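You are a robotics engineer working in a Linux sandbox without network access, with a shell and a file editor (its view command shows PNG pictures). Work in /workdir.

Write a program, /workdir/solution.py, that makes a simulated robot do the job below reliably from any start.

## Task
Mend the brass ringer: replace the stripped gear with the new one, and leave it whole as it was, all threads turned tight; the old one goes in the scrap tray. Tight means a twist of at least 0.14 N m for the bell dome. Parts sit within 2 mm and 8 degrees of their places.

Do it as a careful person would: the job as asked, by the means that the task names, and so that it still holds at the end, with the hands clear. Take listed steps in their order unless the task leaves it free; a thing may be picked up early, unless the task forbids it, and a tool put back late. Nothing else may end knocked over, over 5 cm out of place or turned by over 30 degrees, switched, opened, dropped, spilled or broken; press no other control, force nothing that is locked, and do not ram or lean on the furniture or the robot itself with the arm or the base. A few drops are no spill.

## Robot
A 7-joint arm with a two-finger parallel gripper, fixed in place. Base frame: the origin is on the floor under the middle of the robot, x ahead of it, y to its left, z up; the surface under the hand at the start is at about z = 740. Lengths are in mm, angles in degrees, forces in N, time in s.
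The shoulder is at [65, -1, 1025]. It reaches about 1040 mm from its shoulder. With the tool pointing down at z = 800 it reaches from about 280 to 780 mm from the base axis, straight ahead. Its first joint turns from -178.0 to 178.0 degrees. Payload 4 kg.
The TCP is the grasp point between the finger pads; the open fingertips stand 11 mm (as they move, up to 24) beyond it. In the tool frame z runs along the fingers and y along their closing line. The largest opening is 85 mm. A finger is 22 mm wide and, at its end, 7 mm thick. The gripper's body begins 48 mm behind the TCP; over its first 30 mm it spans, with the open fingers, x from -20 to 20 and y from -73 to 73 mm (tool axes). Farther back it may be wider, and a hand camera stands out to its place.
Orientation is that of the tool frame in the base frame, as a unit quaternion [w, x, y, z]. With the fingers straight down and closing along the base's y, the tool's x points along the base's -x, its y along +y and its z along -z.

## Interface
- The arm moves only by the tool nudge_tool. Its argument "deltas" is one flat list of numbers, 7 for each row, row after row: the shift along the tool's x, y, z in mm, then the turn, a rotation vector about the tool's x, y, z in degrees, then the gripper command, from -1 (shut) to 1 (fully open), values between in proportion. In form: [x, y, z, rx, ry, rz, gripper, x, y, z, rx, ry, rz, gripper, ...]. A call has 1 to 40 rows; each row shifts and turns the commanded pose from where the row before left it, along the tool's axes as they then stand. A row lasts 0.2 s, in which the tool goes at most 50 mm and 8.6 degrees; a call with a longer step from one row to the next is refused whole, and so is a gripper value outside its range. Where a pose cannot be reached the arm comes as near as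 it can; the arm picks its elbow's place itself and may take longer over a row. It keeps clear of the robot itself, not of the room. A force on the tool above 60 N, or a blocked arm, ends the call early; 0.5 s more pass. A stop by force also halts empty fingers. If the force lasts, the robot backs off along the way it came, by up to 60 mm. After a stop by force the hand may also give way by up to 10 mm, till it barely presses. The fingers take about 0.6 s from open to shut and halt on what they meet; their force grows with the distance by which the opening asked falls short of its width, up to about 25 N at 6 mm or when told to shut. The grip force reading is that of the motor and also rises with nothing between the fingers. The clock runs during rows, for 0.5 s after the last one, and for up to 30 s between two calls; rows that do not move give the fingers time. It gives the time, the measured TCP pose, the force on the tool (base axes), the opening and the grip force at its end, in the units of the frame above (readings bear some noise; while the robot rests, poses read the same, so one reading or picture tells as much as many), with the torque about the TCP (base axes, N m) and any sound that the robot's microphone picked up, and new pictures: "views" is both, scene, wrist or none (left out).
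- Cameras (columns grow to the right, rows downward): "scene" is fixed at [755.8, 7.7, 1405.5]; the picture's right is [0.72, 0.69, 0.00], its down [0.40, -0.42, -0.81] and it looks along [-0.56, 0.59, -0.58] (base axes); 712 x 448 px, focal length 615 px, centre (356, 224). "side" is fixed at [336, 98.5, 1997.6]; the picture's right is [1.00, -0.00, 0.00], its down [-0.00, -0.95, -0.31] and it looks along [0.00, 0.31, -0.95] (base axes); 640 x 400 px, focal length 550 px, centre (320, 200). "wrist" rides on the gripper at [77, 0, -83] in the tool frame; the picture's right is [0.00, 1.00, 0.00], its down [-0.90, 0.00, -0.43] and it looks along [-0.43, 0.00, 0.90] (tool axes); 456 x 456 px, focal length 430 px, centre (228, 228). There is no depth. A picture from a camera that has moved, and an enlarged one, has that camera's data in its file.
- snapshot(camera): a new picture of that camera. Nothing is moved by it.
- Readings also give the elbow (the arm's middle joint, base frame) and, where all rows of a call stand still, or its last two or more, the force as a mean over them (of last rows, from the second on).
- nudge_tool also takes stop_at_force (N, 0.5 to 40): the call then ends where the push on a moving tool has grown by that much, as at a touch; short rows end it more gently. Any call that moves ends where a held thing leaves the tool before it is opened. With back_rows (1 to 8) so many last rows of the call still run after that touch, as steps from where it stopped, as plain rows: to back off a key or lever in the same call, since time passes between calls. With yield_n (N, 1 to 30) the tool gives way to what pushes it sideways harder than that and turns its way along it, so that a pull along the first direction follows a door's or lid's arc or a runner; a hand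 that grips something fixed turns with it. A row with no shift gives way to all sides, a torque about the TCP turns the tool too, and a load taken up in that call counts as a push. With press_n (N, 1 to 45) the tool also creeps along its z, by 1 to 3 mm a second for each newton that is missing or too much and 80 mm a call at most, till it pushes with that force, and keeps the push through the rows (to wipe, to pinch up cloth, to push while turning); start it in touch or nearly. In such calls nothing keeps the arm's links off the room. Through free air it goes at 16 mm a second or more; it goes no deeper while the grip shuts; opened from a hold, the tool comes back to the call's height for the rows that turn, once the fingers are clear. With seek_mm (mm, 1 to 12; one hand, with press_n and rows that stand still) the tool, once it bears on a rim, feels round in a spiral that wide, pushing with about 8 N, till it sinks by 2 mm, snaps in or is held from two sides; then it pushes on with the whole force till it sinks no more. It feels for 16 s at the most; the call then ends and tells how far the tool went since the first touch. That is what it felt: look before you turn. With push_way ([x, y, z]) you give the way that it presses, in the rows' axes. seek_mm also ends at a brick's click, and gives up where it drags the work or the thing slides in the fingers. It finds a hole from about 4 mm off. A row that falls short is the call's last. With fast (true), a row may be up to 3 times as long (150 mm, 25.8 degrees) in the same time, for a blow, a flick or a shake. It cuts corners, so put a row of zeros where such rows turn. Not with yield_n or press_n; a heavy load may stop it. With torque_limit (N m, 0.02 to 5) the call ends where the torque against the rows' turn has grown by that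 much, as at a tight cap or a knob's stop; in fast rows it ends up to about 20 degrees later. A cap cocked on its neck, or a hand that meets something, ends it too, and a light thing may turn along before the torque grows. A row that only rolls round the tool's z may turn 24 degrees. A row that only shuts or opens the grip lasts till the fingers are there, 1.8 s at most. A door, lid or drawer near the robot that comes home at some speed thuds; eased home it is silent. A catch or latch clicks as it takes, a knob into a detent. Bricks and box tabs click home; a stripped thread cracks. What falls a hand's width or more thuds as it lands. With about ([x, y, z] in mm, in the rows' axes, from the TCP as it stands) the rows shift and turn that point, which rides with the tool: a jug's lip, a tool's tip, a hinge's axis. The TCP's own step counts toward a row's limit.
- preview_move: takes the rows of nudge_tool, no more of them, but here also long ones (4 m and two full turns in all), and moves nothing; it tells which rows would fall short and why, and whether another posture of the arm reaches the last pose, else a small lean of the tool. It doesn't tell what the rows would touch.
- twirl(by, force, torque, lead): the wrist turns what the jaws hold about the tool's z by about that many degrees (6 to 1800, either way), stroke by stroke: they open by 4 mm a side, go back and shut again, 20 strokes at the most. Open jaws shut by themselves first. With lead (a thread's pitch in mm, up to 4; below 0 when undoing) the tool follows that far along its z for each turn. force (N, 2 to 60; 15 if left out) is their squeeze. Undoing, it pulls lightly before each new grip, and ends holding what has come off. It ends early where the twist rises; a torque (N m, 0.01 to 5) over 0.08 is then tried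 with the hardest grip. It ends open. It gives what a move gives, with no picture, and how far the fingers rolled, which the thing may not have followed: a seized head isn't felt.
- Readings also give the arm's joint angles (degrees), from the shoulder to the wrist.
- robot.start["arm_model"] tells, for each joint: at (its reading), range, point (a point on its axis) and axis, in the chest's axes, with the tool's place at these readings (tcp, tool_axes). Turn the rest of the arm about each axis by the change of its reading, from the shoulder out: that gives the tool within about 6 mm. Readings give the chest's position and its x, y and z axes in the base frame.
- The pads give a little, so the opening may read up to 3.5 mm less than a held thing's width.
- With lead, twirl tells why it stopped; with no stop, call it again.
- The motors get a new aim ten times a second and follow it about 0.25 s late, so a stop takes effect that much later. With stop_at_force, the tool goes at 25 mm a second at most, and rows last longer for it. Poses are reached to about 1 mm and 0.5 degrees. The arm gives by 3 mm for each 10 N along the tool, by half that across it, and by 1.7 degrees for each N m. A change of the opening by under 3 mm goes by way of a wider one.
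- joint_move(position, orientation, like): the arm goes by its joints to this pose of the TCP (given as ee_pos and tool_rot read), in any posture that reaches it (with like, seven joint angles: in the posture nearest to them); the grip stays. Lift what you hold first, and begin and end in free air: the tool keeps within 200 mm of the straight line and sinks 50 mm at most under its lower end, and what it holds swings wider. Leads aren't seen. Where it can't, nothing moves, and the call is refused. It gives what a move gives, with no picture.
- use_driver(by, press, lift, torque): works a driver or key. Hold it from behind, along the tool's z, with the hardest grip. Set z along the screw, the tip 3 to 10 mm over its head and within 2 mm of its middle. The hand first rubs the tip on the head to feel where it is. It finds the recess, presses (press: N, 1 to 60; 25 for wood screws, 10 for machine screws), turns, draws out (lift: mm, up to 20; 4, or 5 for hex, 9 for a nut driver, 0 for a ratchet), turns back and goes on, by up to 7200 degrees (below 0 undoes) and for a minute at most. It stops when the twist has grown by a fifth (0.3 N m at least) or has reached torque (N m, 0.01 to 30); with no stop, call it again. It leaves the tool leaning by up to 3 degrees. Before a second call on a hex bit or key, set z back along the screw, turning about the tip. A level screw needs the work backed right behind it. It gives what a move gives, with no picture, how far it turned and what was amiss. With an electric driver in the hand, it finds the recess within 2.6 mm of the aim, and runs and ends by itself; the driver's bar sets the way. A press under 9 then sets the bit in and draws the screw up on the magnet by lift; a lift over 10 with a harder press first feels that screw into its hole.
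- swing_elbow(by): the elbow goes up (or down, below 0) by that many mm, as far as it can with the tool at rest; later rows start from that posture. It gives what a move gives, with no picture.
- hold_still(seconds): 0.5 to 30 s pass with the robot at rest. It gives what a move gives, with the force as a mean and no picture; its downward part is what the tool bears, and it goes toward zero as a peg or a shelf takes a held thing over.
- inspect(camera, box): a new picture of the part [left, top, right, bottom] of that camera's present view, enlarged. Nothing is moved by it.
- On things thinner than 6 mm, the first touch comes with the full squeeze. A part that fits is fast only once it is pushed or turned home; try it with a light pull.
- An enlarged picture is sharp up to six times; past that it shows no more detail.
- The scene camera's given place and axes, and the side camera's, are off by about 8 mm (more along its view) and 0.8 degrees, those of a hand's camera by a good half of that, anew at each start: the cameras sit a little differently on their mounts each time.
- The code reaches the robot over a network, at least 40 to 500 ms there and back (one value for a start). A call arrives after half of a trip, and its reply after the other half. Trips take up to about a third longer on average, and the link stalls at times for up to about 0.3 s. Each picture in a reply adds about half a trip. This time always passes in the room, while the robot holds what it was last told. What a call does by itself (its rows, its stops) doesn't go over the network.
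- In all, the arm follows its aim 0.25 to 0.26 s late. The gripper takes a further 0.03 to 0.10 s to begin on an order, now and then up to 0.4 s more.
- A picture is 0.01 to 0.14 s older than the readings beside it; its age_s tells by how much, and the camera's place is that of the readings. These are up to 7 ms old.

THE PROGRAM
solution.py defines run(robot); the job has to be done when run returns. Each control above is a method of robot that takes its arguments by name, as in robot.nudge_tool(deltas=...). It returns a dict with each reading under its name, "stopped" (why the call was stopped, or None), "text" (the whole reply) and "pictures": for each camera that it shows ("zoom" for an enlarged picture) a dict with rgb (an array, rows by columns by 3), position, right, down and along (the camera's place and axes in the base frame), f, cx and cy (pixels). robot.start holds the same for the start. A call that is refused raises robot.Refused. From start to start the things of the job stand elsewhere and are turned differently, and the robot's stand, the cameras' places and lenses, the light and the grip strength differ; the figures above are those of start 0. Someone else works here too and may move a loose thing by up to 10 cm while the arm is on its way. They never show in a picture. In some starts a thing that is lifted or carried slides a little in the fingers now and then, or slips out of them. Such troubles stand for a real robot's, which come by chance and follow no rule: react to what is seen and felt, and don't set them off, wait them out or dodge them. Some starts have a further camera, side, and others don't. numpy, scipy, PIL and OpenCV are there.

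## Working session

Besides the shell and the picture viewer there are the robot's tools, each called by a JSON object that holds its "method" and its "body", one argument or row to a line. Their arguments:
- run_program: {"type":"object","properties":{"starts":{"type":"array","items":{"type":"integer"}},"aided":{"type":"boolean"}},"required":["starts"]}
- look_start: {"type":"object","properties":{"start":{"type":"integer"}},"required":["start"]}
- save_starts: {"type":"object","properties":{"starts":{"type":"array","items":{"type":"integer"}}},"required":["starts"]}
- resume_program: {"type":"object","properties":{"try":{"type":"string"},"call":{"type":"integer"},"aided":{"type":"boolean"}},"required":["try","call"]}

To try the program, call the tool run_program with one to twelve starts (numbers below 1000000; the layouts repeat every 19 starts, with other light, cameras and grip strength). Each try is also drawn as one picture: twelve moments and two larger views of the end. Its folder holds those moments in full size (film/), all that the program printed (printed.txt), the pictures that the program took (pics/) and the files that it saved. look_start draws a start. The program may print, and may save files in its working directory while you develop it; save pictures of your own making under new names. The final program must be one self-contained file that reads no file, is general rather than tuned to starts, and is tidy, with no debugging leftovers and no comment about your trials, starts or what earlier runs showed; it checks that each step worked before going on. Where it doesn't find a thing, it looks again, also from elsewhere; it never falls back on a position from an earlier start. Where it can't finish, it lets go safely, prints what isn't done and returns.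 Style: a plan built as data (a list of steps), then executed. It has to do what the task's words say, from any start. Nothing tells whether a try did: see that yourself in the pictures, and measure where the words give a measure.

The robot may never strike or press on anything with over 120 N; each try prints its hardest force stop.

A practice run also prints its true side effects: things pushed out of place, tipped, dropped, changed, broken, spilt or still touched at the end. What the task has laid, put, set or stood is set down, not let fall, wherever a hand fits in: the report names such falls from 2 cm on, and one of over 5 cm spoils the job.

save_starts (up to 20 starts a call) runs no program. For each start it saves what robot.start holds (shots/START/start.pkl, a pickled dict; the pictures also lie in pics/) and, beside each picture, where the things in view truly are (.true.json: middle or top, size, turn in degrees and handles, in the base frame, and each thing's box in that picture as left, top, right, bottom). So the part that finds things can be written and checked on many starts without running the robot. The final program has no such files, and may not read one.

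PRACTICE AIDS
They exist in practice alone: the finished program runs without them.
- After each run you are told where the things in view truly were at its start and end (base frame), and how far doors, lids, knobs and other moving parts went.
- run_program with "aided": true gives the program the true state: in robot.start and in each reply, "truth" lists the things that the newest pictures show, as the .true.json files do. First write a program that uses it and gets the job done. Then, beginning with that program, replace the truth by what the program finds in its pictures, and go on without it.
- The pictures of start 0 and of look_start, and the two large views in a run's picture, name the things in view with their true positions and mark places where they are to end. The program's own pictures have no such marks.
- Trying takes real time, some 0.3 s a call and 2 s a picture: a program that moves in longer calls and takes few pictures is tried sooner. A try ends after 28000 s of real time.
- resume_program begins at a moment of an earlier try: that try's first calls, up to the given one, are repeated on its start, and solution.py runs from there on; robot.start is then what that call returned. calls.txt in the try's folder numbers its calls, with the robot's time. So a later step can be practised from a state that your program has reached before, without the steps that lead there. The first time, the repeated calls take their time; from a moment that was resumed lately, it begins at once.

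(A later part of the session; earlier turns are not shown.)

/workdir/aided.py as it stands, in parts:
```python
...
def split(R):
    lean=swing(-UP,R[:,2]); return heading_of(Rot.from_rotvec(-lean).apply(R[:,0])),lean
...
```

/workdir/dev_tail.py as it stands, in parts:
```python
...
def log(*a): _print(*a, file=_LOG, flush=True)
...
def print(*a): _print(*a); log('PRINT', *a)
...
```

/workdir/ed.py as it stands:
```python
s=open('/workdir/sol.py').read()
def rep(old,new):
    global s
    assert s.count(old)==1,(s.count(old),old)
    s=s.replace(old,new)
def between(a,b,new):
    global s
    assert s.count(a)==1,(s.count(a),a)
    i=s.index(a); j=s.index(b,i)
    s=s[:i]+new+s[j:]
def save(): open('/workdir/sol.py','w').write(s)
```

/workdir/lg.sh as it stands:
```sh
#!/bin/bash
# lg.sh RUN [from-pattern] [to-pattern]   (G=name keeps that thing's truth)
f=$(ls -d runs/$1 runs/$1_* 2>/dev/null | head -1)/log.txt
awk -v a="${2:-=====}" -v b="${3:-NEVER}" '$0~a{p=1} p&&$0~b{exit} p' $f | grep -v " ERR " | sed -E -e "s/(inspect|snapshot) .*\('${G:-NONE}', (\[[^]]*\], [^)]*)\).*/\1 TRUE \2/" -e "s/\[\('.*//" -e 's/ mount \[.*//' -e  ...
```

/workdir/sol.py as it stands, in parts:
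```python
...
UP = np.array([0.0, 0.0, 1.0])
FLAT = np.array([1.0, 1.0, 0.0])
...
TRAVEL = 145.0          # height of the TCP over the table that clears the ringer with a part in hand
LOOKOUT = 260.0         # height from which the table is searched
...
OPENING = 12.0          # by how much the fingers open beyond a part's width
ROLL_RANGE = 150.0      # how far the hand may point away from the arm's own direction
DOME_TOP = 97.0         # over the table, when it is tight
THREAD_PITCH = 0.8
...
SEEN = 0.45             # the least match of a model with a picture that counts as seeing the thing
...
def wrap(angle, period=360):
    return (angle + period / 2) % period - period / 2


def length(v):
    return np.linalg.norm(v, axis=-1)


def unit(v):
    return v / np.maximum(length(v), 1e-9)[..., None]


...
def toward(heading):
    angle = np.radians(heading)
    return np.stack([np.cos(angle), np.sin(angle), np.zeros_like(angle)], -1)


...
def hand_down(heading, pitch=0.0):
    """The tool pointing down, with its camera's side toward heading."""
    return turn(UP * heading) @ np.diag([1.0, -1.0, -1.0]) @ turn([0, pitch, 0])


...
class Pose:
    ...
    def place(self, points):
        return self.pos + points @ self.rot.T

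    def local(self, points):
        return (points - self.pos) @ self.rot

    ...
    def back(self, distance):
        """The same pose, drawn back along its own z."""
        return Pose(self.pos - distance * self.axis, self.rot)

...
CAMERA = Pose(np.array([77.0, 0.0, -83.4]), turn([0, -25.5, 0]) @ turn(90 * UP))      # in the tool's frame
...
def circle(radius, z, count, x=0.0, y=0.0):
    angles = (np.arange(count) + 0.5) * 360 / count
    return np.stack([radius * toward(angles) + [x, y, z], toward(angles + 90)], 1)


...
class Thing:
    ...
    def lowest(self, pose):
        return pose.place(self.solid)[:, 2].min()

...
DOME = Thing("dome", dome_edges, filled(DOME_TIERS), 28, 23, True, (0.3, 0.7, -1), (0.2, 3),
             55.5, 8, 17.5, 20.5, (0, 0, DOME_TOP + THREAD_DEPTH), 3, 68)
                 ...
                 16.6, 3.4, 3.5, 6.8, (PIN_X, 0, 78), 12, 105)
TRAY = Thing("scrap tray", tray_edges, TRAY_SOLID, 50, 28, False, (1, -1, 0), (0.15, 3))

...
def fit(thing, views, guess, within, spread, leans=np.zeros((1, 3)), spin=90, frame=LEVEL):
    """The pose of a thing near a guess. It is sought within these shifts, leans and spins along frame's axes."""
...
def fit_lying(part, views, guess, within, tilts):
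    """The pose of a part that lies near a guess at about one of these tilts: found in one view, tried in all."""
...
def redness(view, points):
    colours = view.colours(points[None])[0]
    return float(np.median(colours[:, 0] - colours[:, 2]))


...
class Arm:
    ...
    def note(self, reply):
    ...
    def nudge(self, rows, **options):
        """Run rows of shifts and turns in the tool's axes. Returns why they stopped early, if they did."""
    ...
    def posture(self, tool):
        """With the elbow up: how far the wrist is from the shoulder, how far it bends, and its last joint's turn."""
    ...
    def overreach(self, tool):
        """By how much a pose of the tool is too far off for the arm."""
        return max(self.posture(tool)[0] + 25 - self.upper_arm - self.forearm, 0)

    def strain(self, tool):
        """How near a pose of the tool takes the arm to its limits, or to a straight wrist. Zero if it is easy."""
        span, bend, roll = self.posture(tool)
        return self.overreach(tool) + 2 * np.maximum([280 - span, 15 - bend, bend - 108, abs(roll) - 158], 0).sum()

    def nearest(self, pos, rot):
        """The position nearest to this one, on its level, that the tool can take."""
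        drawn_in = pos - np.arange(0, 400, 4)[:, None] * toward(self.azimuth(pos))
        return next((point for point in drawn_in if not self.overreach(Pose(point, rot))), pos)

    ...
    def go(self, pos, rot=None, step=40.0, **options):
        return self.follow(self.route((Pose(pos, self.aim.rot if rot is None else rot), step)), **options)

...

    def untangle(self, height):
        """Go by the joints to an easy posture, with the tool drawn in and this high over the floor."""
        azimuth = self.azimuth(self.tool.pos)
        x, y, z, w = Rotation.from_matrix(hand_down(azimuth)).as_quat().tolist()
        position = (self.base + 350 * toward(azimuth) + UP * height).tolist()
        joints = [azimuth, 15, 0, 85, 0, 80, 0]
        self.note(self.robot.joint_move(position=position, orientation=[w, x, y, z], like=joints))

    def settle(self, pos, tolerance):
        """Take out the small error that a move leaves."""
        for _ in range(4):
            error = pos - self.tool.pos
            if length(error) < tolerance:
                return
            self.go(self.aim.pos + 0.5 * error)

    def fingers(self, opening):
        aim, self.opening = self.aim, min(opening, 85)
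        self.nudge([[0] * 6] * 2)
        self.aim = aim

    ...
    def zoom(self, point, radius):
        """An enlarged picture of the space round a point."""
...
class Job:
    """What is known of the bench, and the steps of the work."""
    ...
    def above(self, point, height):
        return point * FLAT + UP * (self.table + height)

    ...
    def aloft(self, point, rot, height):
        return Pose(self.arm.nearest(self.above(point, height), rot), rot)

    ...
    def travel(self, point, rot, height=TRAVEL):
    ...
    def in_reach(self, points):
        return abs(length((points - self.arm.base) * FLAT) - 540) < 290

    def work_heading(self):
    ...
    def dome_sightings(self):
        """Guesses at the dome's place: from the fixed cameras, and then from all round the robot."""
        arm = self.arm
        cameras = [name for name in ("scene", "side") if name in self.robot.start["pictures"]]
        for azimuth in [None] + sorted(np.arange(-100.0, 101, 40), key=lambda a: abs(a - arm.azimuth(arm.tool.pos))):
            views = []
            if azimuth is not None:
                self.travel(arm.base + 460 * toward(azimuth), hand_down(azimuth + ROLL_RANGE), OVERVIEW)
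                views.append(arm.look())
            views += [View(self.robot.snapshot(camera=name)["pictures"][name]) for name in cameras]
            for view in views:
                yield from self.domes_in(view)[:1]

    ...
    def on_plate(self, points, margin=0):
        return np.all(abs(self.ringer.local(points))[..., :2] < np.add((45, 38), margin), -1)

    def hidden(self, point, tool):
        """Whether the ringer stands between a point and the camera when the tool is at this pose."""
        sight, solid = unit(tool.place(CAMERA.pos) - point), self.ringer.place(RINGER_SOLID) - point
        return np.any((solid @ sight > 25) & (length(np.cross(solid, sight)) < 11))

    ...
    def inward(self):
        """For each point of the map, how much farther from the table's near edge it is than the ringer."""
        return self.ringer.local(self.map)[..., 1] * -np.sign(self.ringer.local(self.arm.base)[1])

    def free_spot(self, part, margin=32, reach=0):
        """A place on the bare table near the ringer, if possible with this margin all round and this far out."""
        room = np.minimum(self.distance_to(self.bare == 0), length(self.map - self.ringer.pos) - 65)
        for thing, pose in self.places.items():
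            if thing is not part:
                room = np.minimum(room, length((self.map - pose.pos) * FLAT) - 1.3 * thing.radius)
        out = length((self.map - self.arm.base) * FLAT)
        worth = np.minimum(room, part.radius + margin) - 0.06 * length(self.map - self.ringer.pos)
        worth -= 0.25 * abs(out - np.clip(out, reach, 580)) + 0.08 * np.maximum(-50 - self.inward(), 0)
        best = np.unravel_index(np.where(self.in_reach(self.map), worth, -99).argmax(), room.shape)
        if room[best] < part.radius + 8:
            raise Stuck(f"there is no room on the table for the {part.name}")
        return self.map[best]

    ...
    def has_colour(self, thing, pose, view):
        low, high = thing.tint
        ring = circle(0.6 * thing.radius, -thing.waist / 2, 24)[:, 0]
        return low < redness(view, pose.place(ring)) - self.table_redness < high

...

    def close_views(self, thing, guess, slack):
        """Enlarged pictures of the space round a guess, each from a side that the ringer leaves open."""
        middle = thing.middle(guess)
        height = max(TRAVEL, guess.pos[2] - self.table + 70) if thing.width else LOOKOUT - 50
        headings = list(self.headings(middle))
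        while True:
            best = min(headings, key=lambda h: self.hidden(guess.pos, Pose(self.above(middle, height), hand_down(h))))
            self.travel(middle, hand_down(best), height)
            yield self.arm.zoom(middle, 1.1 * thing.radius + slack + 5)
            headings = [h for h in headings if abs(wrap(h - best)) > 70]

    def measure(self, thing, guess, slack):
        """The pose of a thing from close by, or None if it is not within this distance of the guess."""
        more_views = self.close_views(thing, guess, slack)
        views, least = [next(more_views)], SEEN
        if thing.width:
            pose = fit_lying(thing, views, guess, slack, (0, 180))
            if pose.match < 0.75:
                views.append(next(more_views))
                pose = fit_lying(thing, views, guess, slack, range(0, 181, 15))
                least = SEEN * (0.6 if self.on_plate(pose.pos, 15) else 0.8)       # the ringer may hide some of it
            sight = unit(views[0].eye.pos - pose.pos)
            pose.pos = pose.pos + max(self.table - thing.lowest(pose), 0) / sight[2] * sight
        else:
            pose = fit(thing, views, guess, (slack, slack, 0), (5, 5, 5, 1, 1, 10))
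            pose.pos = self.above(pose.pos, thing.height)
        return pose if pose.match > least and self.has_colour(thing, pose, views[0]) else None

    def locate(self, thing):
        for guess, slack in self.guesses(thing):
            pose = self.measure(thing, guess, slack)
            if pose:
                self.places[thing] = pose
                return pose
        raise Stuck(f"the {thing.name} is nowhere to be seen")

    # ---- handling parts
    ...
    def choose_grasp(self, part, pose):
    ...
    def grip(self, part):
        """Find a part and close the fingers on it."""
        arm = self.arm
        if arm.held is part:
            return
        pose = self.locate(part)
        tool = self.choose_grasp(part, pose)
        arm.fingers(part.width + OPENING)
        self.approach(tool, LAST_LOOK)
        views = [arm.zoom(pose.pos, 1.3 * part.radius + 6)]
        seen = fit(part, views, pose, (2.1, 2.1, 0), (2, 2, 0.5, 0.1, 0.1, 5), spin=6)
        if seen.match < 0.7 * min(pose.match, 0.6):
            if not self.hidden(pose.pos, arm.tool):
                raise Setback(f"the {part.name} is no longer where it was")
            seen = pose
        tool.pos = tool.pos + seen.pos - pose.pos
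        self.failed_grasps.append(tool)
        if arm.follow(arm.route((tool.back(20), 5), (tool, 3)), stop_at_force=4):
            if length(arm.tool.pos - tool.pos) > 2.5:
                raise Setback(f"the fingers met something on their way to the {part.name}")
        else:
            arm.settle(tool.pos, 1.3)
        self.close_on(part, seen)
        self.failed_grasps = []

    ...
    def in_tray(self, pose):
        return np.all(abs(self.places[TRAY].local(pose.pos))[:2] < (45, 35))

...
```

View /workdir/v/a.png

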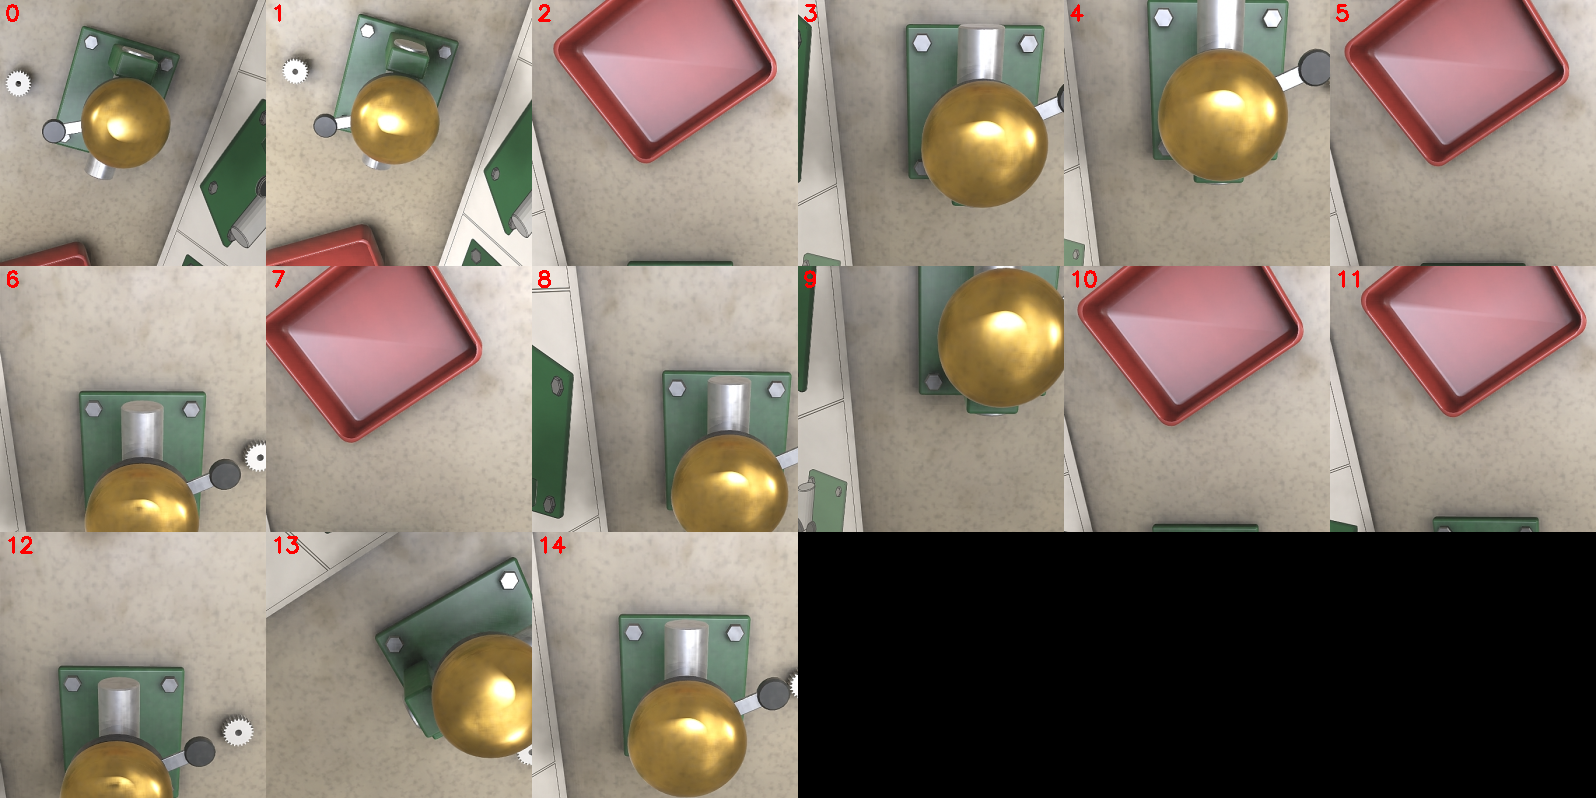

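{"method": "run_program", "body": {
  "starts": [2006],
  "aided": true
}}

```text
start 2006: the program ran to its end; ended at 148 s after 93 calls; force stops 0; side effects: none; picture: runs/052_start2006/film.png
truly, at the start (base frame, mm): new gear middle [386.0, 495.0, 746.0], turned 116.0 degrees; bell dome middle [380.0, 568.0, 826.0], turned 0.0 degrees; scrap tray top [562.0, 560.0, 744.0], turned 123.0 degrees; leaflet middle [398.0, 744.0, 873.0], turned 1.0 degrees; scrap tray middle [562.0, 560.0, 754.0], turned 123.0 degrees
truly, at the end (base frame, mm): new gear middle [386.0, 495.0, 746.0], turned 116.0 degrees; bell dome middle [380.0, 568.0, 826.0], turned 0.0 degrees; scrap tray top [562.0, 560.0, 744.0], turned 123.0 degrees; leaflet middle [398.0, 744.0, 873.0], turned 1.0 degrees
find the scrap tray and the new gear: the scrap tray is nowhere to be seen
Not done: find the scrap tray and the new gear
```

```bash
cd /workdir && W=210 ./lg.sh 052_start2006 "find the scrap" | grep -v "^  #" | head -50; python3 - <<'EOF'
import cv2,numpy as np,glob
fs=sorted(glob.glob('runs/052_start2006/pics/*wrist.png'))[1:11]
ims=[cv2.resize(cv2.imread(f),(320,320),interpolation=cv2.INTER_AREA) for f in fs]
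cv2.imwrite('v/a.png',np.vstack([np.hstack(ims[:5]),np.hstack(ims[5:])]))
EOF
```

```text
===== find the scrap tray and the new gear 18
   blobs scrap tray [[553.0, 567.0, 763.0], [416.0, 754.0, 763.0], [366.0, 592.0, 763.0]]
   redness 0.77
has_colour  scrap tray -> True 
fit scrap tray  <[553.3  567.   768.49] tilt 0.0 to 0 x 0.0> -> <[560.89 559.72 766.24] tilt 0.1 to 142 x -56.6 m 0.74> 0.3s
   redness 0.25
has_colour  scrap tray -> False 
measure  scrap tray -> None 
   redness 0.11
has_colour  scrap tray -> False 
   redness 0.08
has_colour  scrap tray -> False 
   redness 0.16
has_colour  scrap tray -> False 
   redness 0.66
has_colour  scrap tray -> True 
fit scrap tray  <[365.8  592.   768.49] tilt 0.0 to 0 x 0.0> -> <[375.23 576.85 766.78] tilt 0.2 to -179 x -3.3 m 0.31> 0.3s
measure  scrap tray -> None 
   blobs scrap tray [[353.0, 573.0, 763.0]]
   redness 0.62
has_colour  scrap tray -> True 
fit scrap tray  <[353.3  573.25 768.49] tilt 0.0 to 0 x 0.0> -> <[347.71 567.75 769.1 ] tilt 0.0 to 41 x -17.1 m 0.16> 0.2s
measure  scrap tray -> None 
   blobs scrap tray [[553.0, 561.0, 763.0], [422.0, 573.0, 763.0], [460.0, 736.0, 763.0]]
   redness 0.76
has_colour  scrap tray -> True 
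fit scrap tray  <[553.3  560.75 768.49] tilt 0.0 to 0 x 0.0> -> <[562.63 560.49 766.35] tilt 0.1 to -19 x -56.5 m 0.74> 0.3s
   redness 0.26
has_colour  scrap tray -> False 
measure  scrap tray -> None 
   redness 0.31
has_colour  scrap tray -> True 
fit scrap tray  <[422.05 573.25 768.49] tilt 0.0 to 0 x 0.0> -> <[412.97 572.97 767.43] tilt 0.1 to 82 x 0.2 m 0.23> 0.3s
measure  scrap tray -> None 
   blobs scrap tray []
   blobs scrap tray [[553.0, 548.0, 763.0], [422.0, 604.0, 763.0]]
   redness 0.63
has_colour  scrap tray -> True 
fit scrap tray  <[553.3  548.25 768.49] tilt 0.0 to 0 x 0.0> -> <[560.06 560.91 765.41] tilt 0.1 to 50 x -56.6 m 0.82> 0.3s
   redness 0.26
has_colour  scrap tray -> False 
measure  scrap tray -> None 
   redness 0.69
has_colour  scrap tray -> True 
fit scrap tray  <[422.05 604.5  768.49] tilt 0.0 to 0 x 0.0> -> <[427.79 594.15 766.91] tilt 0.0 to 128 x -88.3 m 0.23> 0.3s
measure  scrap tray -> None 
   blobs scrap tray [[341.0, 598.0, 763.0]]
   redness 0.64
has_colour  scrap tray -> True 
fit scrap tray  <[340.8  598.25 768.49] tilt 0.0 to 0 x 0.0> -> <[326.54 593.33 768.17] tilt 0.0 to -13 x 91.8 m 0.22> 0.3s
```

View /workdir/v/a.png

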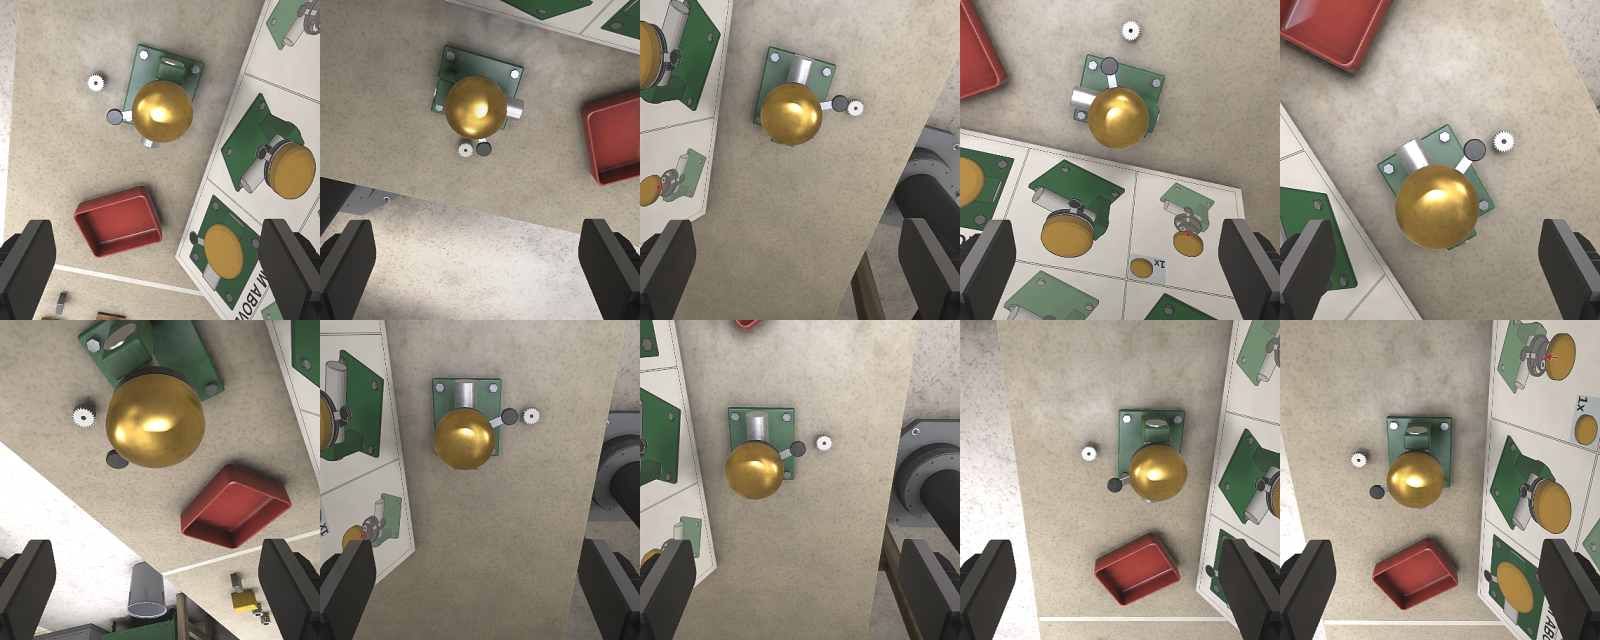

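```bash
cd /workdir && cat > /tmp/e.py <<'EOF'
import sys; sys.path.insert(0,'/workdir')
from ed import *
rep("""DOME_TOP = 97.0 """, """MAST = 95.0             # azimuth beyond which the arm comes near the mast on its stand
DOME_TOP = 97.0 """)
between('''    def strain(self, tool):''', '''    def nearest(''', '''    def strain(self, tool):
        """How near a pose of the tool takes the arm to its limits, the mast or a straight wrist. Zero if it is easy."""
        span, bend, roll = self.posture(tool)
        excess = 280 - span, 15 - bend, bend - 108, abs(roll) - 158, self.azimuth(tool.back(self.hand_length).pos) - MAST
        return self.overreach(tool) + 2 * np.maximum(excess, 0).sum()

''')
between('''    def untangle(self, height):''', '''    def settle(''', '''    def leave_mast(self):
        """Shift the tool toward the front, without turning it, by the first way that the arm can go."""
        for sink, angle in itertools.product((0, 6), (105, 90, 120, 75, 135, 60, 150)):
            if self.azimuth(self.tool.pos) < MAST - 15:
                return
            shift = 30 * toward(self.azimuth(self.tool.pos) - angle) - sink * UP
            self.nudge([[*shift @ self.tool.rot, 0, 0, 0]] * 4)

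    def untangle(self, height):
        """Go by the joints to an easy posture, with the tool drawn in and this high over the floor."""
        self.leave_mast()
        azimuth = self.azimuth(self.tool.pos)
        x, y, z, w = Rotation.from_matrix(hand_down(azimuth)).as_quat().tolist()
        position = (self.base + 350 * toward(azimuth) + UP * height).tolist()
        joints = [azimuth, 15, 0, 85, 0, 80, 0]
        self.note(self.robot.joint_move(position=position, orientation=[w, x, y, z], like=joints))

''')
rep("np.arange(-100.0, 101, 40)", "np.arange(-90.0, 91, 36)")
rep("""        worth -= 0.25 * abs(out - np.clip(out, reach, 580)) + 0.08 * np.maximum(-50 - self.inward(), 0)
""", """        worth -= 0.25 * abs(out - np.clip(out, reach, 580)) + 0.08 * np.maximum(-50 - self.inward(), 0)
""")
rep("""        return abs(length((points - self.arm.base) * FLAT) - 540) < 290
""", """        offsets = (points - self.arm.base) * FLAT
        return (abs(length(offsets) - 540) < 290) & (offsets @ toward(MAST - 80) > 0)
""") if 0 else None
between('''    def close_views(self''', '''    def locate(self''', '''    def close_views(self, thing, guess, slack):
        """Enlarged pictures of the space round a guess, each from another side that shows it well."""
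        def blindness(heading):
            tool = self.aloft(middle, hand_down(heading), height)
            seen = (tool * CAMERA).local(middle)
            return self.hidden(guess.pos, tool) + max((abs(seen[:2]).max() + 1.3 * thing.radius) / seen[2] - 0.5, 0)

        middle, headings = thing.middle(guess), list(self.headings(thing.middle(guess)))
        height = max(TRAVEL, guess.pos[2] - self.table + 70) if thing.width else LOOKOUT - 50
        while headings:
            best = min(headings, key=blindness)
            self.travel(middle, hand_down(best), height)
            yield self.arm.zoom(middle, 1.1 * thing.radius + slack + 5)
            headings = [h for h in headings if abs(wrap(h - best)) > 70]

    def measure(self, thing, guess, slack):
        """The pose of a thing from close by, or None if it is not within this distance of the guess."""
        more_views = self.close_views(thing, guess, slack)
        views, least = [next(more_views)], SEEN
        if thing.width:
            pose = fit_lying(thing, views, guess, slack, (0, 180))
            if pose.match < 0.75 or self.is_taken(thing, pose.pos):
                views.append(next(more_views))
                pose = fit_lying(thing, views, guess, slack, range(0, 181, 15))
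                least = SEEN * (0.6 if self.on_plate(pose.pos, 15) else 0.8)       # the ringer may hide some of it
            sight = unit(views[0].eye.pos - pose.pos)
            pose.pos = pose.pos + max(self.table - thing.lowest(pose), 0) / sight[2] * sight
        else:
            pose = fit(thing, views, guess, (slack, slack, 0), (5, 5, 5, 1, 1, 10))
            pose.pos = self.above(pose.pos, thing.height)
        if pose.match < least or self.is_taken(thing, pose.pos):
            return None
        every_view = itertools.chain(views, more_views)     # glare may wash the colour out from one side
        return pose if any(self.has_colour(thing, pose, view) for view in every_view) else None

''')
rep("""            if pose.match < 0.75 or self.is_taken(thing, pose.pos):
""", """            if pose.match < 0.75:
""")
rep("""        if pose.match < least or self.is_taken(thing, pose.pos):
            return None
""", """        twins = [place for other, place in self.places.items() if other is not thing and other.edges is thing.edges]
        if pose.match < least or any(length(pose.pos - twin.pos) < 4 and self.in_tray(twin) for twin in twins):
            return None
""")
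rep("""        tool = self.choose_grasp(part, pose)
        arm.fingers(part.width + OPENING)
""", """        tool = self.choose_grasp(part, pose)
        self.failed_grasps.append(tool)     # till it has worked
        arm.fingers(part.width + OPENING)
""")
rep("""        tool.pos = tool.pos + seen.pos - pose.pos
        self.failed_grasps.append(tool)
""", """        tool.pos = tool.pos + seen.pos - pose.pos
""")
save()
EOF
python3 /tmp/e.py; grep -n "failed_grasps" sol.py; awk 'length>120 {print FILENAME": "FNR": "length}' sol.py
```

```text
848:        self.failed_grasps = []
1171:                         for other in self.failed_grasps)
1238:        self.failed_grasps.append(tool)     # till it has worked
1254:        self.failed_grasps = []
1355:        if len(self.failed_grasps) > 1 and self.in_tray(self.locate(part)):
sol.py: 741: 121
```

```bash
cd /workdir && cat > /tmp/e.py <<'EOF'
import sys; sys.path.insert(0,'/workdir')
from ed import *
rep("""        twins = [place for other, place in self.places.items() if other is not thing and other.edges is thing.edges]
        if pose.match < least or any(length(pose.pos - twin.pos) < 4 and self.in_tray(twin) for twin in twins):
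            return None
""", """        others = [place for other, place in self.places.items() if other is not thing]
        if pose.match < least or any(length(pose.pos - other.pos) < 4 for other in others):
            return None
""")
rep("""        return abs(length((points - self.arm.base) * FLAT) - 540) < 290
""", """        x, y, _ = np.moveaxis(points - self.arm.base, -1, 0)
        return (abs(np.hypot(x, y) - 540) < 290) & (np.degrees(np.arctan2(y, x)) < MAST + 10)
""")
rep("""        excess = 280 - span, 15 - bend, bend - 108, abs(roll) - 158, self.azimuth(tool.back(self.hand_length).pos) - MAST
""", """        azimuth = self.azimuth(tool.back(self.hand_length).pos)
        excess = 280 - span, 15 - bend, bend - 108, abs(roll) - 158, azimuth - MAST
""")
save()
EOF
python3 /tmp/e.py; cat >> dev_tail.py <<'EOF'
_has_colour = Job.has_colour
def _hc(self, thing, pose, view):
    r = _has_colour(self, thing, pose, view)
    if pose.match: log('   colour', thing.name, round(redness(view, pose.place(circle(0.6 * thing.radius, -thing.waist / 2, 24)[:, 0])) - self.table_redness, 2), r)
    return r
Job.has_colour = _hc
EOF
cat sol.py dev_tail.py > solution.py
```

```text
(no output)
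```

{"method": "run_program", "body": {
  "starts": [2006,2008],
  "aided": true
}}

```text
start 2006: the program ran to its end; ended at 561 s after 220 calls; force stops 0; side effects: none; picture: runs/053_start2006/film.png
truly, at the start (base frame, mm): new gear middle [386.0, 495.0, 746.0], turned 116.0 degrees; bell dome middle [380.0, 568.0, 826.0], turned 0.0 degrees; scrap tray top [562.0, 560.0, 744.0], turned 123.0 degrees; leaflet middle [398.0, 744.0, 873.0], turned 1.0 degrees; scrap tray middle [562.0, 560.0, 754.0], turned 123.0 degrees
truly, at the end (base frame, mm): new gear middle [396.0, 568.0, 812.0], turned -153.0 degrees; bell dome middle [380.0, 568.0, 826.0], turned 26.0 degrees; stripped gear middle [565.0, 561.0, 750.0], turned 14.0 degrees; scrap tray top [562.0, 560.0, 744.0], turned 123.0 degrees; leaflet middle [398.0, 744.0, 873.0], turned 1.0 degrees; scrap tray middle [562.0, 560.0, 754.0], turned 123.0 degrees; swarf magnet middle [745.0, 503.0, 751.0], turned 0.0 degrees
put the dome on and screw it tight: the dome is no longer where it was
put the dome on and screw it tight: the dome has left the fingers
put the dome on and screw it tight: the dome is no longer where it was
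The ringer is mended.

start 2008: the program ran to its end; ended at 543 s after 205 calls; force stops 0; side effects: none; picture: runs/053_start2008/film.png
truly, at the start (base frame, mm): new gear middle [322.0, 368.0, 746.0], turned -74.0 degrees; bell dome middle [280.0, 468.0, 826.0], turned 0.0 degrees; scrap tray top [418.0, 400.0, 744.0], turned 80.0 degrees
truly, at the end (base frame, mm): new gear middle [295.0, 468.0, 812.0], turned -91.0 degrees; bell dome middle [280.0, 468.0, 826.0], turned 65.0 degrees; stripped gear middle [417.0, 400.0, 750.0], turned -15.0 degrees; scrap tray top [418.0, 400.0, 744.0], turned 80.0 degrees; leaflet middle [279.0, 626.0, 873.0], turned -3.0 degrees; scrap tray middle [418.0, 400.0, 754.0], turned 80.0 degrees; swarf magnet middle [645.0, 403.0, 751.0], turned 0.0 degrees
survey the ringer: the hand did not get to [ 293.  444. 1060.] (out of reach)
fit the new gear: the new gear is no longer where it was
The ringer is mended.
```

```bash
cd /workdir && grep -h colour runs/053_*/log.txt | tr -s ' ' | tr '\n' ';'; echo; W=150 ./lg.sh 053_start2008 | grep -v "^fit" | sed -n 3,16p;  G="bell dome" W=170 ./lg.sh 053_start2006 "put the dome on" "take the hand" | grep -v -E "^fit dome .*tilt (0|180).0 to (0|-90) x 0.0> ->" | grep -E "inspect|PRINT|measure|STOP|fit" | head -40
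```

```text
 colour scrap tray 0.35 True; colour new gear -0.14 True; colour striker -0.19 True; colour scrap tray 0.35 True; colour stripped gear 0.25 True; colour scrap tray 0.31 True; colour stripped gear 0.14 True; colour new gear -0.14 True; colour new gear -0.13 True; colour striker -0.2 True; colour striker -0.19 True; colour dome 0.58 True; colour dome 0.59 True; colour dome 0.59 True; colour dome 0.57 True; colour dome 0.57 True; colour dome 0.57 True; colour scrap tray 0.21 True; colour new gear -0.14 True; colour striker -0.18 True; colour scrap tray 0.21 True; colour stripped gear 0.24 True; colour scrap tray 0.17 True; colour stripped gear 0.17 True; colour new gear -0.13 True; colour new gear -0.13 True; colour new gear -0.12 True; colour striker -0.17 True; colour striker -0.18 True; colour dome 0.59 True; colour dome 0.58 True; colour dome 0.59 True;
  #2 snapshot 
  #3 2.2 nudge 10  [-35.9, 375.3, 1107.8] F [0.1, 0.1, -0.7] gap 85.3 j7 71.2 j3 -22.7  
  #4 3.7 nudge 4  [85.5, 374.6, 1106.4] F [-0.4, -0.1, -0.1] gap 85.3 j7 91.1 j3 -17.6  
  #5 5.3 nudge 4  [204.3, 365.3, 1106.1] F [0.8, 0.3, 0.5] gap 85.3 j7 109.1 j3 -12.5  
  #6 11.7 joint 0 {'position': [188.58741023159524, 325.5230835592638, 1060.0], 'orientation': [0.0, 0.8268592989927915, 0.5624088367630345, 0.0], 'li
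PRINT survey the ringer: the hand did not get to [ 293.  444. 1060.] (out of reach)
  #7 snapshot 
  #8 snapshot 
  #9 17.3 nudge 18  [317.5, 494.3, 1059.4] F [-0.3, -1.0, -0.3] gap 85.3 j7 -124.4 j3 21.5  
  #10 inspect 
  #11 18.9 nudge 3  [242.8, 465.5, 1059.4] F [-0.4, -0.6, 0.2] gap 85.3 j7 -130.4 j3 21.1  
  #12 inspect 
  #13 21.2 nudge 2  [282.2, 462.1, 1000.2] F [-0.1, 0.5, 0.0] gap 85.3 j7 -125.8 j3 20.9  
  #14 snapshot 
  #140 inspect TRUE [259.0, 545.0, 752.0], 0, 59.0
fit_lying dome -> <[257.02 546.62 763.34] tilt 1.5 to -169 x -1.0 m 0.94> 0.4s
measure  dome -> <[257.3  546.62 764.05] tilt 1.5 to -169 x -1.0 m 0.94> 
  #145 inspect TRUE [168.0, 565.0, 752.0], 0, 46.0
fit dome  <[257.3  546.62 764.05] tilt 1.5 to -169 x -1.0 m 0.94> -> <[257.46 546.45 764.03] tilt 1.5 to -169 x -1.0 m 0.01> 0.2s
PRINT put the dome on and screw it tight: the dome is no longer where it was
  #147 inspect TRUE [168.0, 565.0, 752.0], 0, 46.0
fit_lying dome -> <[260.53 543.25 763.06] tilt 0.3 to 61 x 0.2 m 0.03> 0.5s
  #149 inspect TRUE [168.0, 565.0, 752.0], 0, 46.0
fit_lying dome -> <[251.24 547.75 766.75] tilt 106.0 to -78 x 16.3 m 0.04> 7.9s
measure  dome -> None 
  #155 inspect TRUE [168.0, 565.0, 752.0], 0, 46.0
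fit_lying dome -> <[166.28 566.73 763.11] tilt 1.3 to -170 x -0.1 m 0.93> 0.4s
measure  dome -> <[166.63 566.73 763.92] tilt 1.3 to -170 x -0.1 m 0.93> 
  #160 inspect TRUE [168.0, 565.0, 752.0], 0, 46.0
fit dome  <[166.63 566.73 763.92] tilt 1.3 to -170 x -0.1 m 0.93> -> <[167.16 566.96 763.51] tilt 1.3 to -170 x -0.1 m 0.90> 0.2s
  #163 351.1 nudge 18  [290.0, 577.0, 840.4] F [0.7, -0.2, 0.6] gap 47.7 j7 -64.2 j3 8.0  STOP 15: the held thing left the tool; the commanded pose is now the measured on
PRINT put the dome on and screw it tight: the dome has left the fingers
  #165 inspect TRUE [242.0, 570.0, 752.0], 0, 24.0
fit_lying dome -> <[303.74 574.79 763.91] tilt 0.3 to -45 x -0.2 m 0.13> 0.4s
  #167 inspect TRUE [242.0, 570.0, 752.0], 0, 24.0
fit_lying dome -> <[266.51 571.75 761.04] tilt 72.0 to -1 x -39.1 m 0.39> 10.7s
measure  dome -> <[272.99 572.15 774.04] tilt 72.0 to -1 x -39.1 m 0.39> 
  #172 inspect TRUE [242.0, 570.0, 752.0], 0, 24.0
fit dome  <[272.99 572.15 774.04] tilt 72.0 to -1 x -39.1 m 0.39> -> <[270.9  570.29 774.04] tilt 72.0 to -1 x -39.3 m 0.08> 0.2s
PRINT put the dome on and screw it tight: the dome is no longer where it was
  #174 inspect TRUE [242.0, 570.0, 752.0], 0, 24.0
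fit_lying dome -> <[241.62 571.77 762.73] tilt 0.3 to -152 x 0.5 m 0.95> 0.4s
measure  dome -> <[241.97 571.78 763.45] tilt 0.3 to -152 x 0.5 m 0.95> 
  #179 inspect TRUE [242.0, 570.0, 752.0], 0, 24.0
fit dome  <[241.97 571.78 763.45] tilt 0.3 to -152 x 0.5 m 0.95> -> <[241.6  571.98 763.06] tilt 0.3 to -153 x 0.5 m 0.90> 0.2s
  #184 inspect TRUE [381.0, 570.0, 853.0], 0, 24.0
fit dome  <[380.4  570.85 864.25] tilt 0.1 to -173 x 1.0> -> <[379.95 571.69 864.3 ] tilt 0.1 to -173 x 0.9 m 0.83> 0.2s
  #186 inspect TRUE [380.0, 568.0, 836.0], 0, 24.0
fit dome  <[379.35 570.29 847.4 ] tilt 0.0 to -140 x 0.9> -> <[379.5  570.16 847.61] tilt 0.0 to -138 x 0.8 m 0.78> 0.2s
  #188 inspect TRUE [380.0, 568.0, 836.0], 0, 24.0
fit dome  <[379.6  570.16 847.71] tilt 0.0 to -138 x 0.8> -> <[379.65 570.11 847.84] tilt 0.0 to -136 x 0.9 m 0.76> 0.2s
  #194 inspect TRUE [380.0, 568.0, 829.0], 0, 24.0
fit_lying dome -> <[379.71 569.17 840.32] tilt 0.3 to -9 x 0.2 m 0.93> 0.4s
measure  dome -> <[379.71 569.17 840.32] tilt 0.3 to -9 x 0.2 m 0.93> 
```

```bash
cd /workdir && cat > /tmp/e.py <<'EOF'
import sys; sys.path.insert(0,'/workdir')
from ed import *
rep("""                least = SEEN * (0.6 if self.on_plate(pose.pos, 15) else 0.8)       # the ringer may hide some of it
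""", """                if thing is not DOME:       # much of a tilted part is hidden, the more so by the ringer
                    least *= 0.6 if self.on_plate(pose.pos, 15) else 0.8
""")
rep("""        views, least = [next(more_views)], SEEN
""", """        views, least = [next(more_views)], SEEN + (0.1 if thing is DOME else 0)
""")
rep("(1, -1, 0), (0.15, 3))", "(1, -1, 0), (0.1, 3))")
save()
EOF
python3 /tmp/e.py; cat sol.py dev_tail.py > solution.py; cat > st.sh <<'EOF'
#!/bin/bash
# st.sh RUNGLOB: worst margins over runs
python3 - "$@" <<'PY'
import sys,glob,re,collections
col=collections.defaultdict(list); mt=collections.defaultdict(list)
for g in sys.argv[1:]:
  for d in sorted(glob.glob(f'/workdir/runs/{g}_*')):
    s=d.split('start')[1]; L=open(d+'/log.txt').read()
    for n,v in re.findall(r'colour ([a-z ]+) (-?[0-9.]+) ',L): col[n].append((float(v),s))
    for n,v in re.findall(r'measure  ([a-z ]+) -> <.* m ([0-9.]+)>',L): mt[n].append((float(v),s))
    mt['ringer'].append((float(re.findall(r'ringer <.* m ([-0-9.]+)>',L)[-1]) if re.findall(r'ringer <.* m ([-0-9.]+)>',L) else 9,s))
for n,v in col.items(): v.sort(); print('colour',n,v[:3],v[-2:])
for n,v in mt.items(): v.sort(); print('match',n,v[:4])
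PY
EOF
chmod +x st.sh
```

```text
(no output)
```

{"method": "run_program", "body": {
  "starts": [3000,3001,3002,3003,3004,3005,3006,3007,3008,3009,3010,3011]
}}

```text
start 3000: the program ran to its end; ended at 705 s after 240 calls; force stops 0; side effects: none; picture: runs/054_start3000/film.png
truly, at the start (base frame, mm): new gear middle [363.0, -618.0, 746.0], turned 179.0 degrees; bell dome middle [522.0, -423.0, 826.0], turned -135.0 degrees; scrap tray top [382.0, -451.0, 744.0], turned -79.0 degrees; scrap tray middle [382.0, -451.0, 754.0], turned -79.0 degrees
truly, at the end (base frame, mm): new gear middle [510.0, -434.0, 812.0], turned 179.0 degrees; bell dome middle [522.0, -423.0, 826.0], turned -102.0 degrees; stripped gear middle [381.0, -452.0, 750.0], turned -150.0 degrees; scrap tray top [382.0, -451.0, 744.0], turned -79.0 degrees; leaflet middle [649.0, -538.0, 873.0], turned -138.0 degrees; scrap tray middle [382.0, -451.0, 754.0], turned -79.0 degrees; swarf magnet middle [218.0, -635.0, 751.0], turned -135.0 degrees
put the dome on and screw it tight: the dome is no longer where it was
The ringer is mended.

start 3001: the program ran to its end; ended at 481 s after 188 calls; force stops 0; side effects: none; picture: runs/054_start3001/film.png
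truly, at the start (base frame, mm): new gear middle [168.0, 388.0, 746.0], turned -95.0 degrees; bell dome middle [230.0, 468.0, 826.0], turned 0.0 degrees; scrap tray top [406.0, 461.0, 744.0], turned -115.0 degrees
truly, at the end (base frame, mm): new gear middle [246.0, 468.0, 812.0], turned -95.0 degrees; bell dome middle [230.0, 468.0, 826.0], turned 37.0 degrees; stripped gear middle [404.0, 460.0, 750.0], turned -15.0 degrees; scrap tray top [406.0, 461.0, 744.0], turned -115.0 degrees; leaflet middle [230.0, 644.0, 873.0], turned 0.0 degrees; scrap tray middle [406.0, 461.0, 754.0], turned -115.0 degrees; swarf magnet middle [595.0, 403.0, 751.0], turned 0.0 degrees
The ringer is mended.

start 3002: the program ran to its end; ended at 591 s after 202 calls; force stops 0; side effects: none; picture: runs/054_start3002/film.png
truly, at the start (base frame, mm): new gear middle [302.0, 490.0, 746.0], turned 43.0 degrees; bell dome middle [280.0, 568.0, 826.0], turned 0.0 degrees; scrap tray top [485.0, 533.0, 744.0], turned 0.0 degrees
truly, at the end (base frame, mm): new gear middle [296.0, 568.0, 812.0], turned 117.0 degrees; bell dome middle [280.0, 568.0, 826.0], turned 36.0 degrees; stripped gear middle [483.0, 534.0, 750.0], turned -75.0 degrees; scrap tray top [485.0, 533.0, 744.0], turned 0.0 degrees; leaflet middle [293.0, 744.0, 873.0], turned -1.0 degrees; scrap tray middle [485.0, 533.0, 754.0], turned 0.0 degrees; swarf magnet middle [645.0, 503.0, 751.0], turned 0.0 degrees
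The ringer is mended.

start 3003: the program ran to its end; ended at 705 s after 275 calls; force stops 0; side effects: none; picture: runs/054_start3003/film.png
truly, at the start (base frame, mm): new gear middle [297.0, 423.0, 747.0], turned 2.0 degrees; bell dome middle [330.0, 468.0, 826.0], turned 0.0 degrees; scrap tray top [475.0, 483.0, 744.0], turned -6.0 degrees
truly, at the end (base frame, mm): new gear middle [346.0, 468.0, 812.0], turned -12.0 degrees; bell dome middle [330.0, 468.0, 826.0], turned -46.0 degrees; stripped gear middle [478.0, 483.0, 750.0], turned -75.0 degrees; scrap tray top [475.0, 483.0, 744.0], turned -6.0 degrees; leaflet middle [331.0, 645.0, 873.0], turned 0.0 degrees; scrap tray middle [475.0, 483.0, 754.0], turned -6.0 degrees; swarf magnet middle [695.0, 403.0, 751.0], turned 0.0 degrees
put the dome on and screw it tight: the dome has left the fingers
put the dome on and screw it tight: the fingers met something on their way to the dome
The ringer is mended.

start 3004: the program ran to its end; ended at 538 s after 200 calls; force stops 0; side effects: none; picture: runs/054_start3004/film.png
truly, at the start (base frame, mm): new gear middle [290.0, 506.0, 746.0], turned -176.0 degrees; bell dome middle [280.0, 568.0, 826.0], turned 0.0 degrees; scrap tray top [428.0, 499.0, 744.0], turned 84.0 degrees
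truly, at the end (base frame, mm): new gear middle [296.0, 568.0, 812.0], turned -166.0 degrees; bell dome middle [280.0, 568.0, 826.0], turned 34.0 degrees; stripped gear middle [427.0, 498.0, 750.0], turned -15.0 degrees; scrap tray top [428.0, 499.0, 744.0], turned 84.0 degrees; leaflet middle [219.0, 733.0, 873.0], turned 4.0 degrees; scrap tray middle [428.0, 499.0, 754.0], turned 84.0 degrees; swarf magnet middle [645.0, 503.0, 751.0], turned 0.0 degrees
fit the new gear: the new gear is no longer where it was
The ringer is mended.

start 3005: the program ran to its end; ended at 561 s after 209 calls; force stops 0; side effects: none; picture: runs/054_start3005/film.png
truly, at the start (base frame, mm): new gear middle [271.0, 391.0, 746.0], turned -52.0 degrees; bell dome middle [330.0, 418.0, 826.0], turned 0.0 degrees; scrap tray top [427.0, 355.0, 744.0], turned -34.0 degrees; leaflet middle [398.0, 576.0, 873.0], turned 1.0 degrees; scrap tray middle [427.0, 355.0, 754.0], turned -34.0 degrees
truly, at the end (base frame, mm): new gear middle [346.0, 418.0, 812.0], turned 112.0 degrees; bell dome middle [330.0, 418.0, 826.0], turned 65.0 degrees; stripped gear middle [427.0, 355.0, 750.0], turned 30.0 degrees; scrap tray top [427.0, 355.0, 744.0], turned -34.0 degrees; leaflet middle [398.0, 576.0, 873.0], turned 1.0 degrees; scrap tray middle [427.0, 355.0, 754.0], turned -34.0 degrees; swarf magnet middle [695.0, 353.0, 751.0], turned 0.0 degrees
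fit the striker: the striker is no longer where it was
The ringer is mended.

start 3006: the program ran to its end; ended at 482 s after 201 calls; force stops 0; side effects: none; picture: runs/054_start3006/film.png
truly, at the start (base frame, mm): new gear middle [249.0, -321.0, 746.0], turned 150.0 degrees; bell dome middle [368.0, -330.0, 826.0], turned -90.0 degrees; scrap tray top [351.0, -475.0, 744.0], turned -40.0 degrees
truly, at the end (base frame, mm): new gear middle [368.0, -345.0, 812.0], turned 150.0 degrees; bell dome middle [368.0, -330.0, 826.0], turned -47.0 degrees; stripped gear middle [353.0, -475.0, 750.0], turned -105.0 degrees; scrap tray top [351.0, -475.0, 744.0], turned -40.0 degrees; leaflet middle [543.0, -338.0, 873.0], turned -90.0 degrees; scrap tray middle [351.0, -475.0, 754.0], turned -40.0 degrees; swarf magnet middle [303.0, -695.0, 751.0], turned -90.0 degrees
The ringer is mended.

start 3007: the program ran to its end; ended at 486 s after 188 calls; force stops 0; side effects: none; picture: runs/054_start3007/film.png
truly, at the start (base frame, mm): new gear middle [238.0, 457.0, 746.0], turned -73.0 degrees; bell dome middle [330.0, 418.0, 826.0], turned 0.0 degrees; scrap tray top [463.0, 335.0, 744.0], turned -42.0 degrees; leaflet middle [369.0, 593.0, 873.0], turned 2.0 degrees; scrap tray middle [463.0, 335.0, 754.0], turned -42.0 degrees
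truly, at the end (base frame, mm): new gear middle [346.0, 418.0, 812.0], turned -29.0 degrees; bell dome middle [330.0, 418.0, 826.0], turned 67.0 degrees; stripped gear middle [465.0, 335.0, 750.0], turned 30.0 degrees; scrap tray top [463.0, 335.0, 744.0], turned -42.0 degrees; leaflet middle [369.0, 593.0, 873.0], turned 2.0 degrees; scrap tray middle [463.0, 335.0, 754.0], turned -42.0 degrees; swarf magnet middle [695.0, 353.0, 751.0], turned 0.0 degrees
The ringer is mended.

start 3008: the program ran to its end; ended at 521 s after 181 calls; force stops 0; side effects: none; picture: runs/054_start3008/film.png
truly, at the start (base frame, mm): new gear middle [461.0, 402.0, 746.0], turned 57.0 degrees; bell dome middle [330.0, 518.0, 826.0], turned 0.0 degrees; scrap tray top [535.0, 483.0, 744.0], turned 0.0 degrees; leaflet middle [399.0, 692.0, 873.0], turned 2.0 degrees; scrap tray middle [535.0, 483.0, 754.0], turned 0.0 degrees
truly, at the end (base frame, mm): new gear middle [346.0, 518.0, 812.0], turned 57.0 degrees; bell dome middle [330.0, 518.0, 826.0], turned 31.0 degrees; stripped gear middle [536.0, 482.0, 750.0], turned -75.0 degrees; scrap tray top [535.0, 483.0, 744.0], turned 0.0 degrees; leaflet middle [399.0, 692.0, 873.0], turned 2.0 degrees; scrap tray middle [535.0, 483.0, 754.0], turned 0.0 degrees; swarf magnet middle [695.0, 453.0, 751.0], turned 0.0 degrees
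The ringer is mended.

start 3009: the program ran to its end; ended at 573 s after 171 calls; force stops 0; side effects: none; picture: runs/054_start3009/film.png
truly, at the start (base frame, mm): new gear middle [517.0, 52.0, 746.0], turned 122.0 degrees; bell dome middle [529.0, 133.0, 826.0], turned -45.0 degrees; scrap tray top [618.0, -24.0, 744.0], turned 11.0 degrees; scrap tray middle [618.0, -24.0, 754.0], turned 11.0 degrees; swarf magnet middle [741.0, -171.0, 751.0], turned -45.0 degrees; leaflet middle [640.0, 275.0, 873.0], turned -45.0 degrees; brush wheel middle [828.0, -138.0, 765.0], turned -45.0 degrees; wiper pad middle [780.0, -224.0, 754.0], turned -45.0 degrees; brush wheel middle [876.0, -186.0, 765.0], turned -45.0 degrees; side brush middle [826.0, -263.0, 750.0], turned -45.0 degrees; brush stand middle [870.0, -180.0, 754.0], turned -45.0 degrees
truly, at the end (base frame, mm): new gear middle [517.0, 52.0, 746.0], turned 122.0 degrees; bell striker middle [412.0, 122.0, 747.0], turned -45.0 degrees; bell dome middle [429.0, 208.0, 752.0], turned 13.0 degrees; stripped gear middle [651.0, 108.0, 746.0], turned -52.0 degrees; scrap tray top [618.0, -24.0, 744.0], turned 11.0 degrees; leaflet middle [640.0, 275.0, 873.0], turned -45.0 degrees; scrap tray middle [618.0, -24.0, 754.0], turned 11.0 degrees
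put the stripped gear in the scrap tray: the stripped gear has left the fingers
put the stripped gear in the scrap tray: the stripped gear is nowhere to be seen
Not done: put the stripped gear in the scrap tray; inspect the bare pin; fit the new gear; fit the striker; put the dome on and screw it tight; take the hand away

start 3010: the program ran to its end; ended at 500 s after 199 calls; force stops 0; side effects: none; picture: runs/054_start3010/film.png
truly, at the start (base frame, mm): new gear middle [162.0, 410.0, 746.0], turned 142.0 degrees; bell dome middle [280.0, 518.0, 826.0], turned 0.0 degrees; scrap tray top [472.0, 520.0, 744.0], turned -9.0 degrees
truly, at the end (base frame, mm): new gear middle [295.0, 518.0, 812.0], turned 142.0 degrees; bell dome middle [280.0, 518.0, 826.0], turned 69.0 degrees; stripped gear middle [474.0, 519.0, 750.0], turned -74.0 degrees; scrap tray top [472.0, 520.0, 744.0], turned -9.0 degrees; leaflet middle [388.0, 691.0, 873.0], turned -1.0 degrees; scrap tray middle [472.0, 520.0, 754.0], turned -9.0 degrees; swarf magnet middle [645.0, 453.0, 751.0], turned 0.0 degrees
The ringer is mended.

start 3011: the program ran to its end; ended at 572 s after 190 calls; force stops 0; side effects: none; picture: runs/054_start3011/film.png
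truly, at the start (base frame, mm): new gear middle [232.0, 411.0, 746.0], turned -95.0 degrees; bell dome middle [230.0, 518.0, 826.0], turned 0.0 degrees; scrap tray top [335.0, 519.0, 744.0], turned 119.0 degrees
truly, at the end (base frame, mm): new gear middle [246.0, 518.0, 812.0], turned -125.0 degrees; bell dome middle [230.0, 518.0, 826.0], turned 67.0 degrees; stripped gear middle [336.0, 519.0, 750.0], turned 15.0 degrees; scrap tray top [335.0, 519.0, 744.0], turned 119.0 degrees; leaflet middle [230.0, 694.0, 873.0], turned 0.0 degrees; scrap tray middle [335.0, 519.0, 754.0], turned 119.0 degrees; swarf magnet middle [595.0, 453.0, 751.0], turned 0.0 degrees
The ringer is mended.
```

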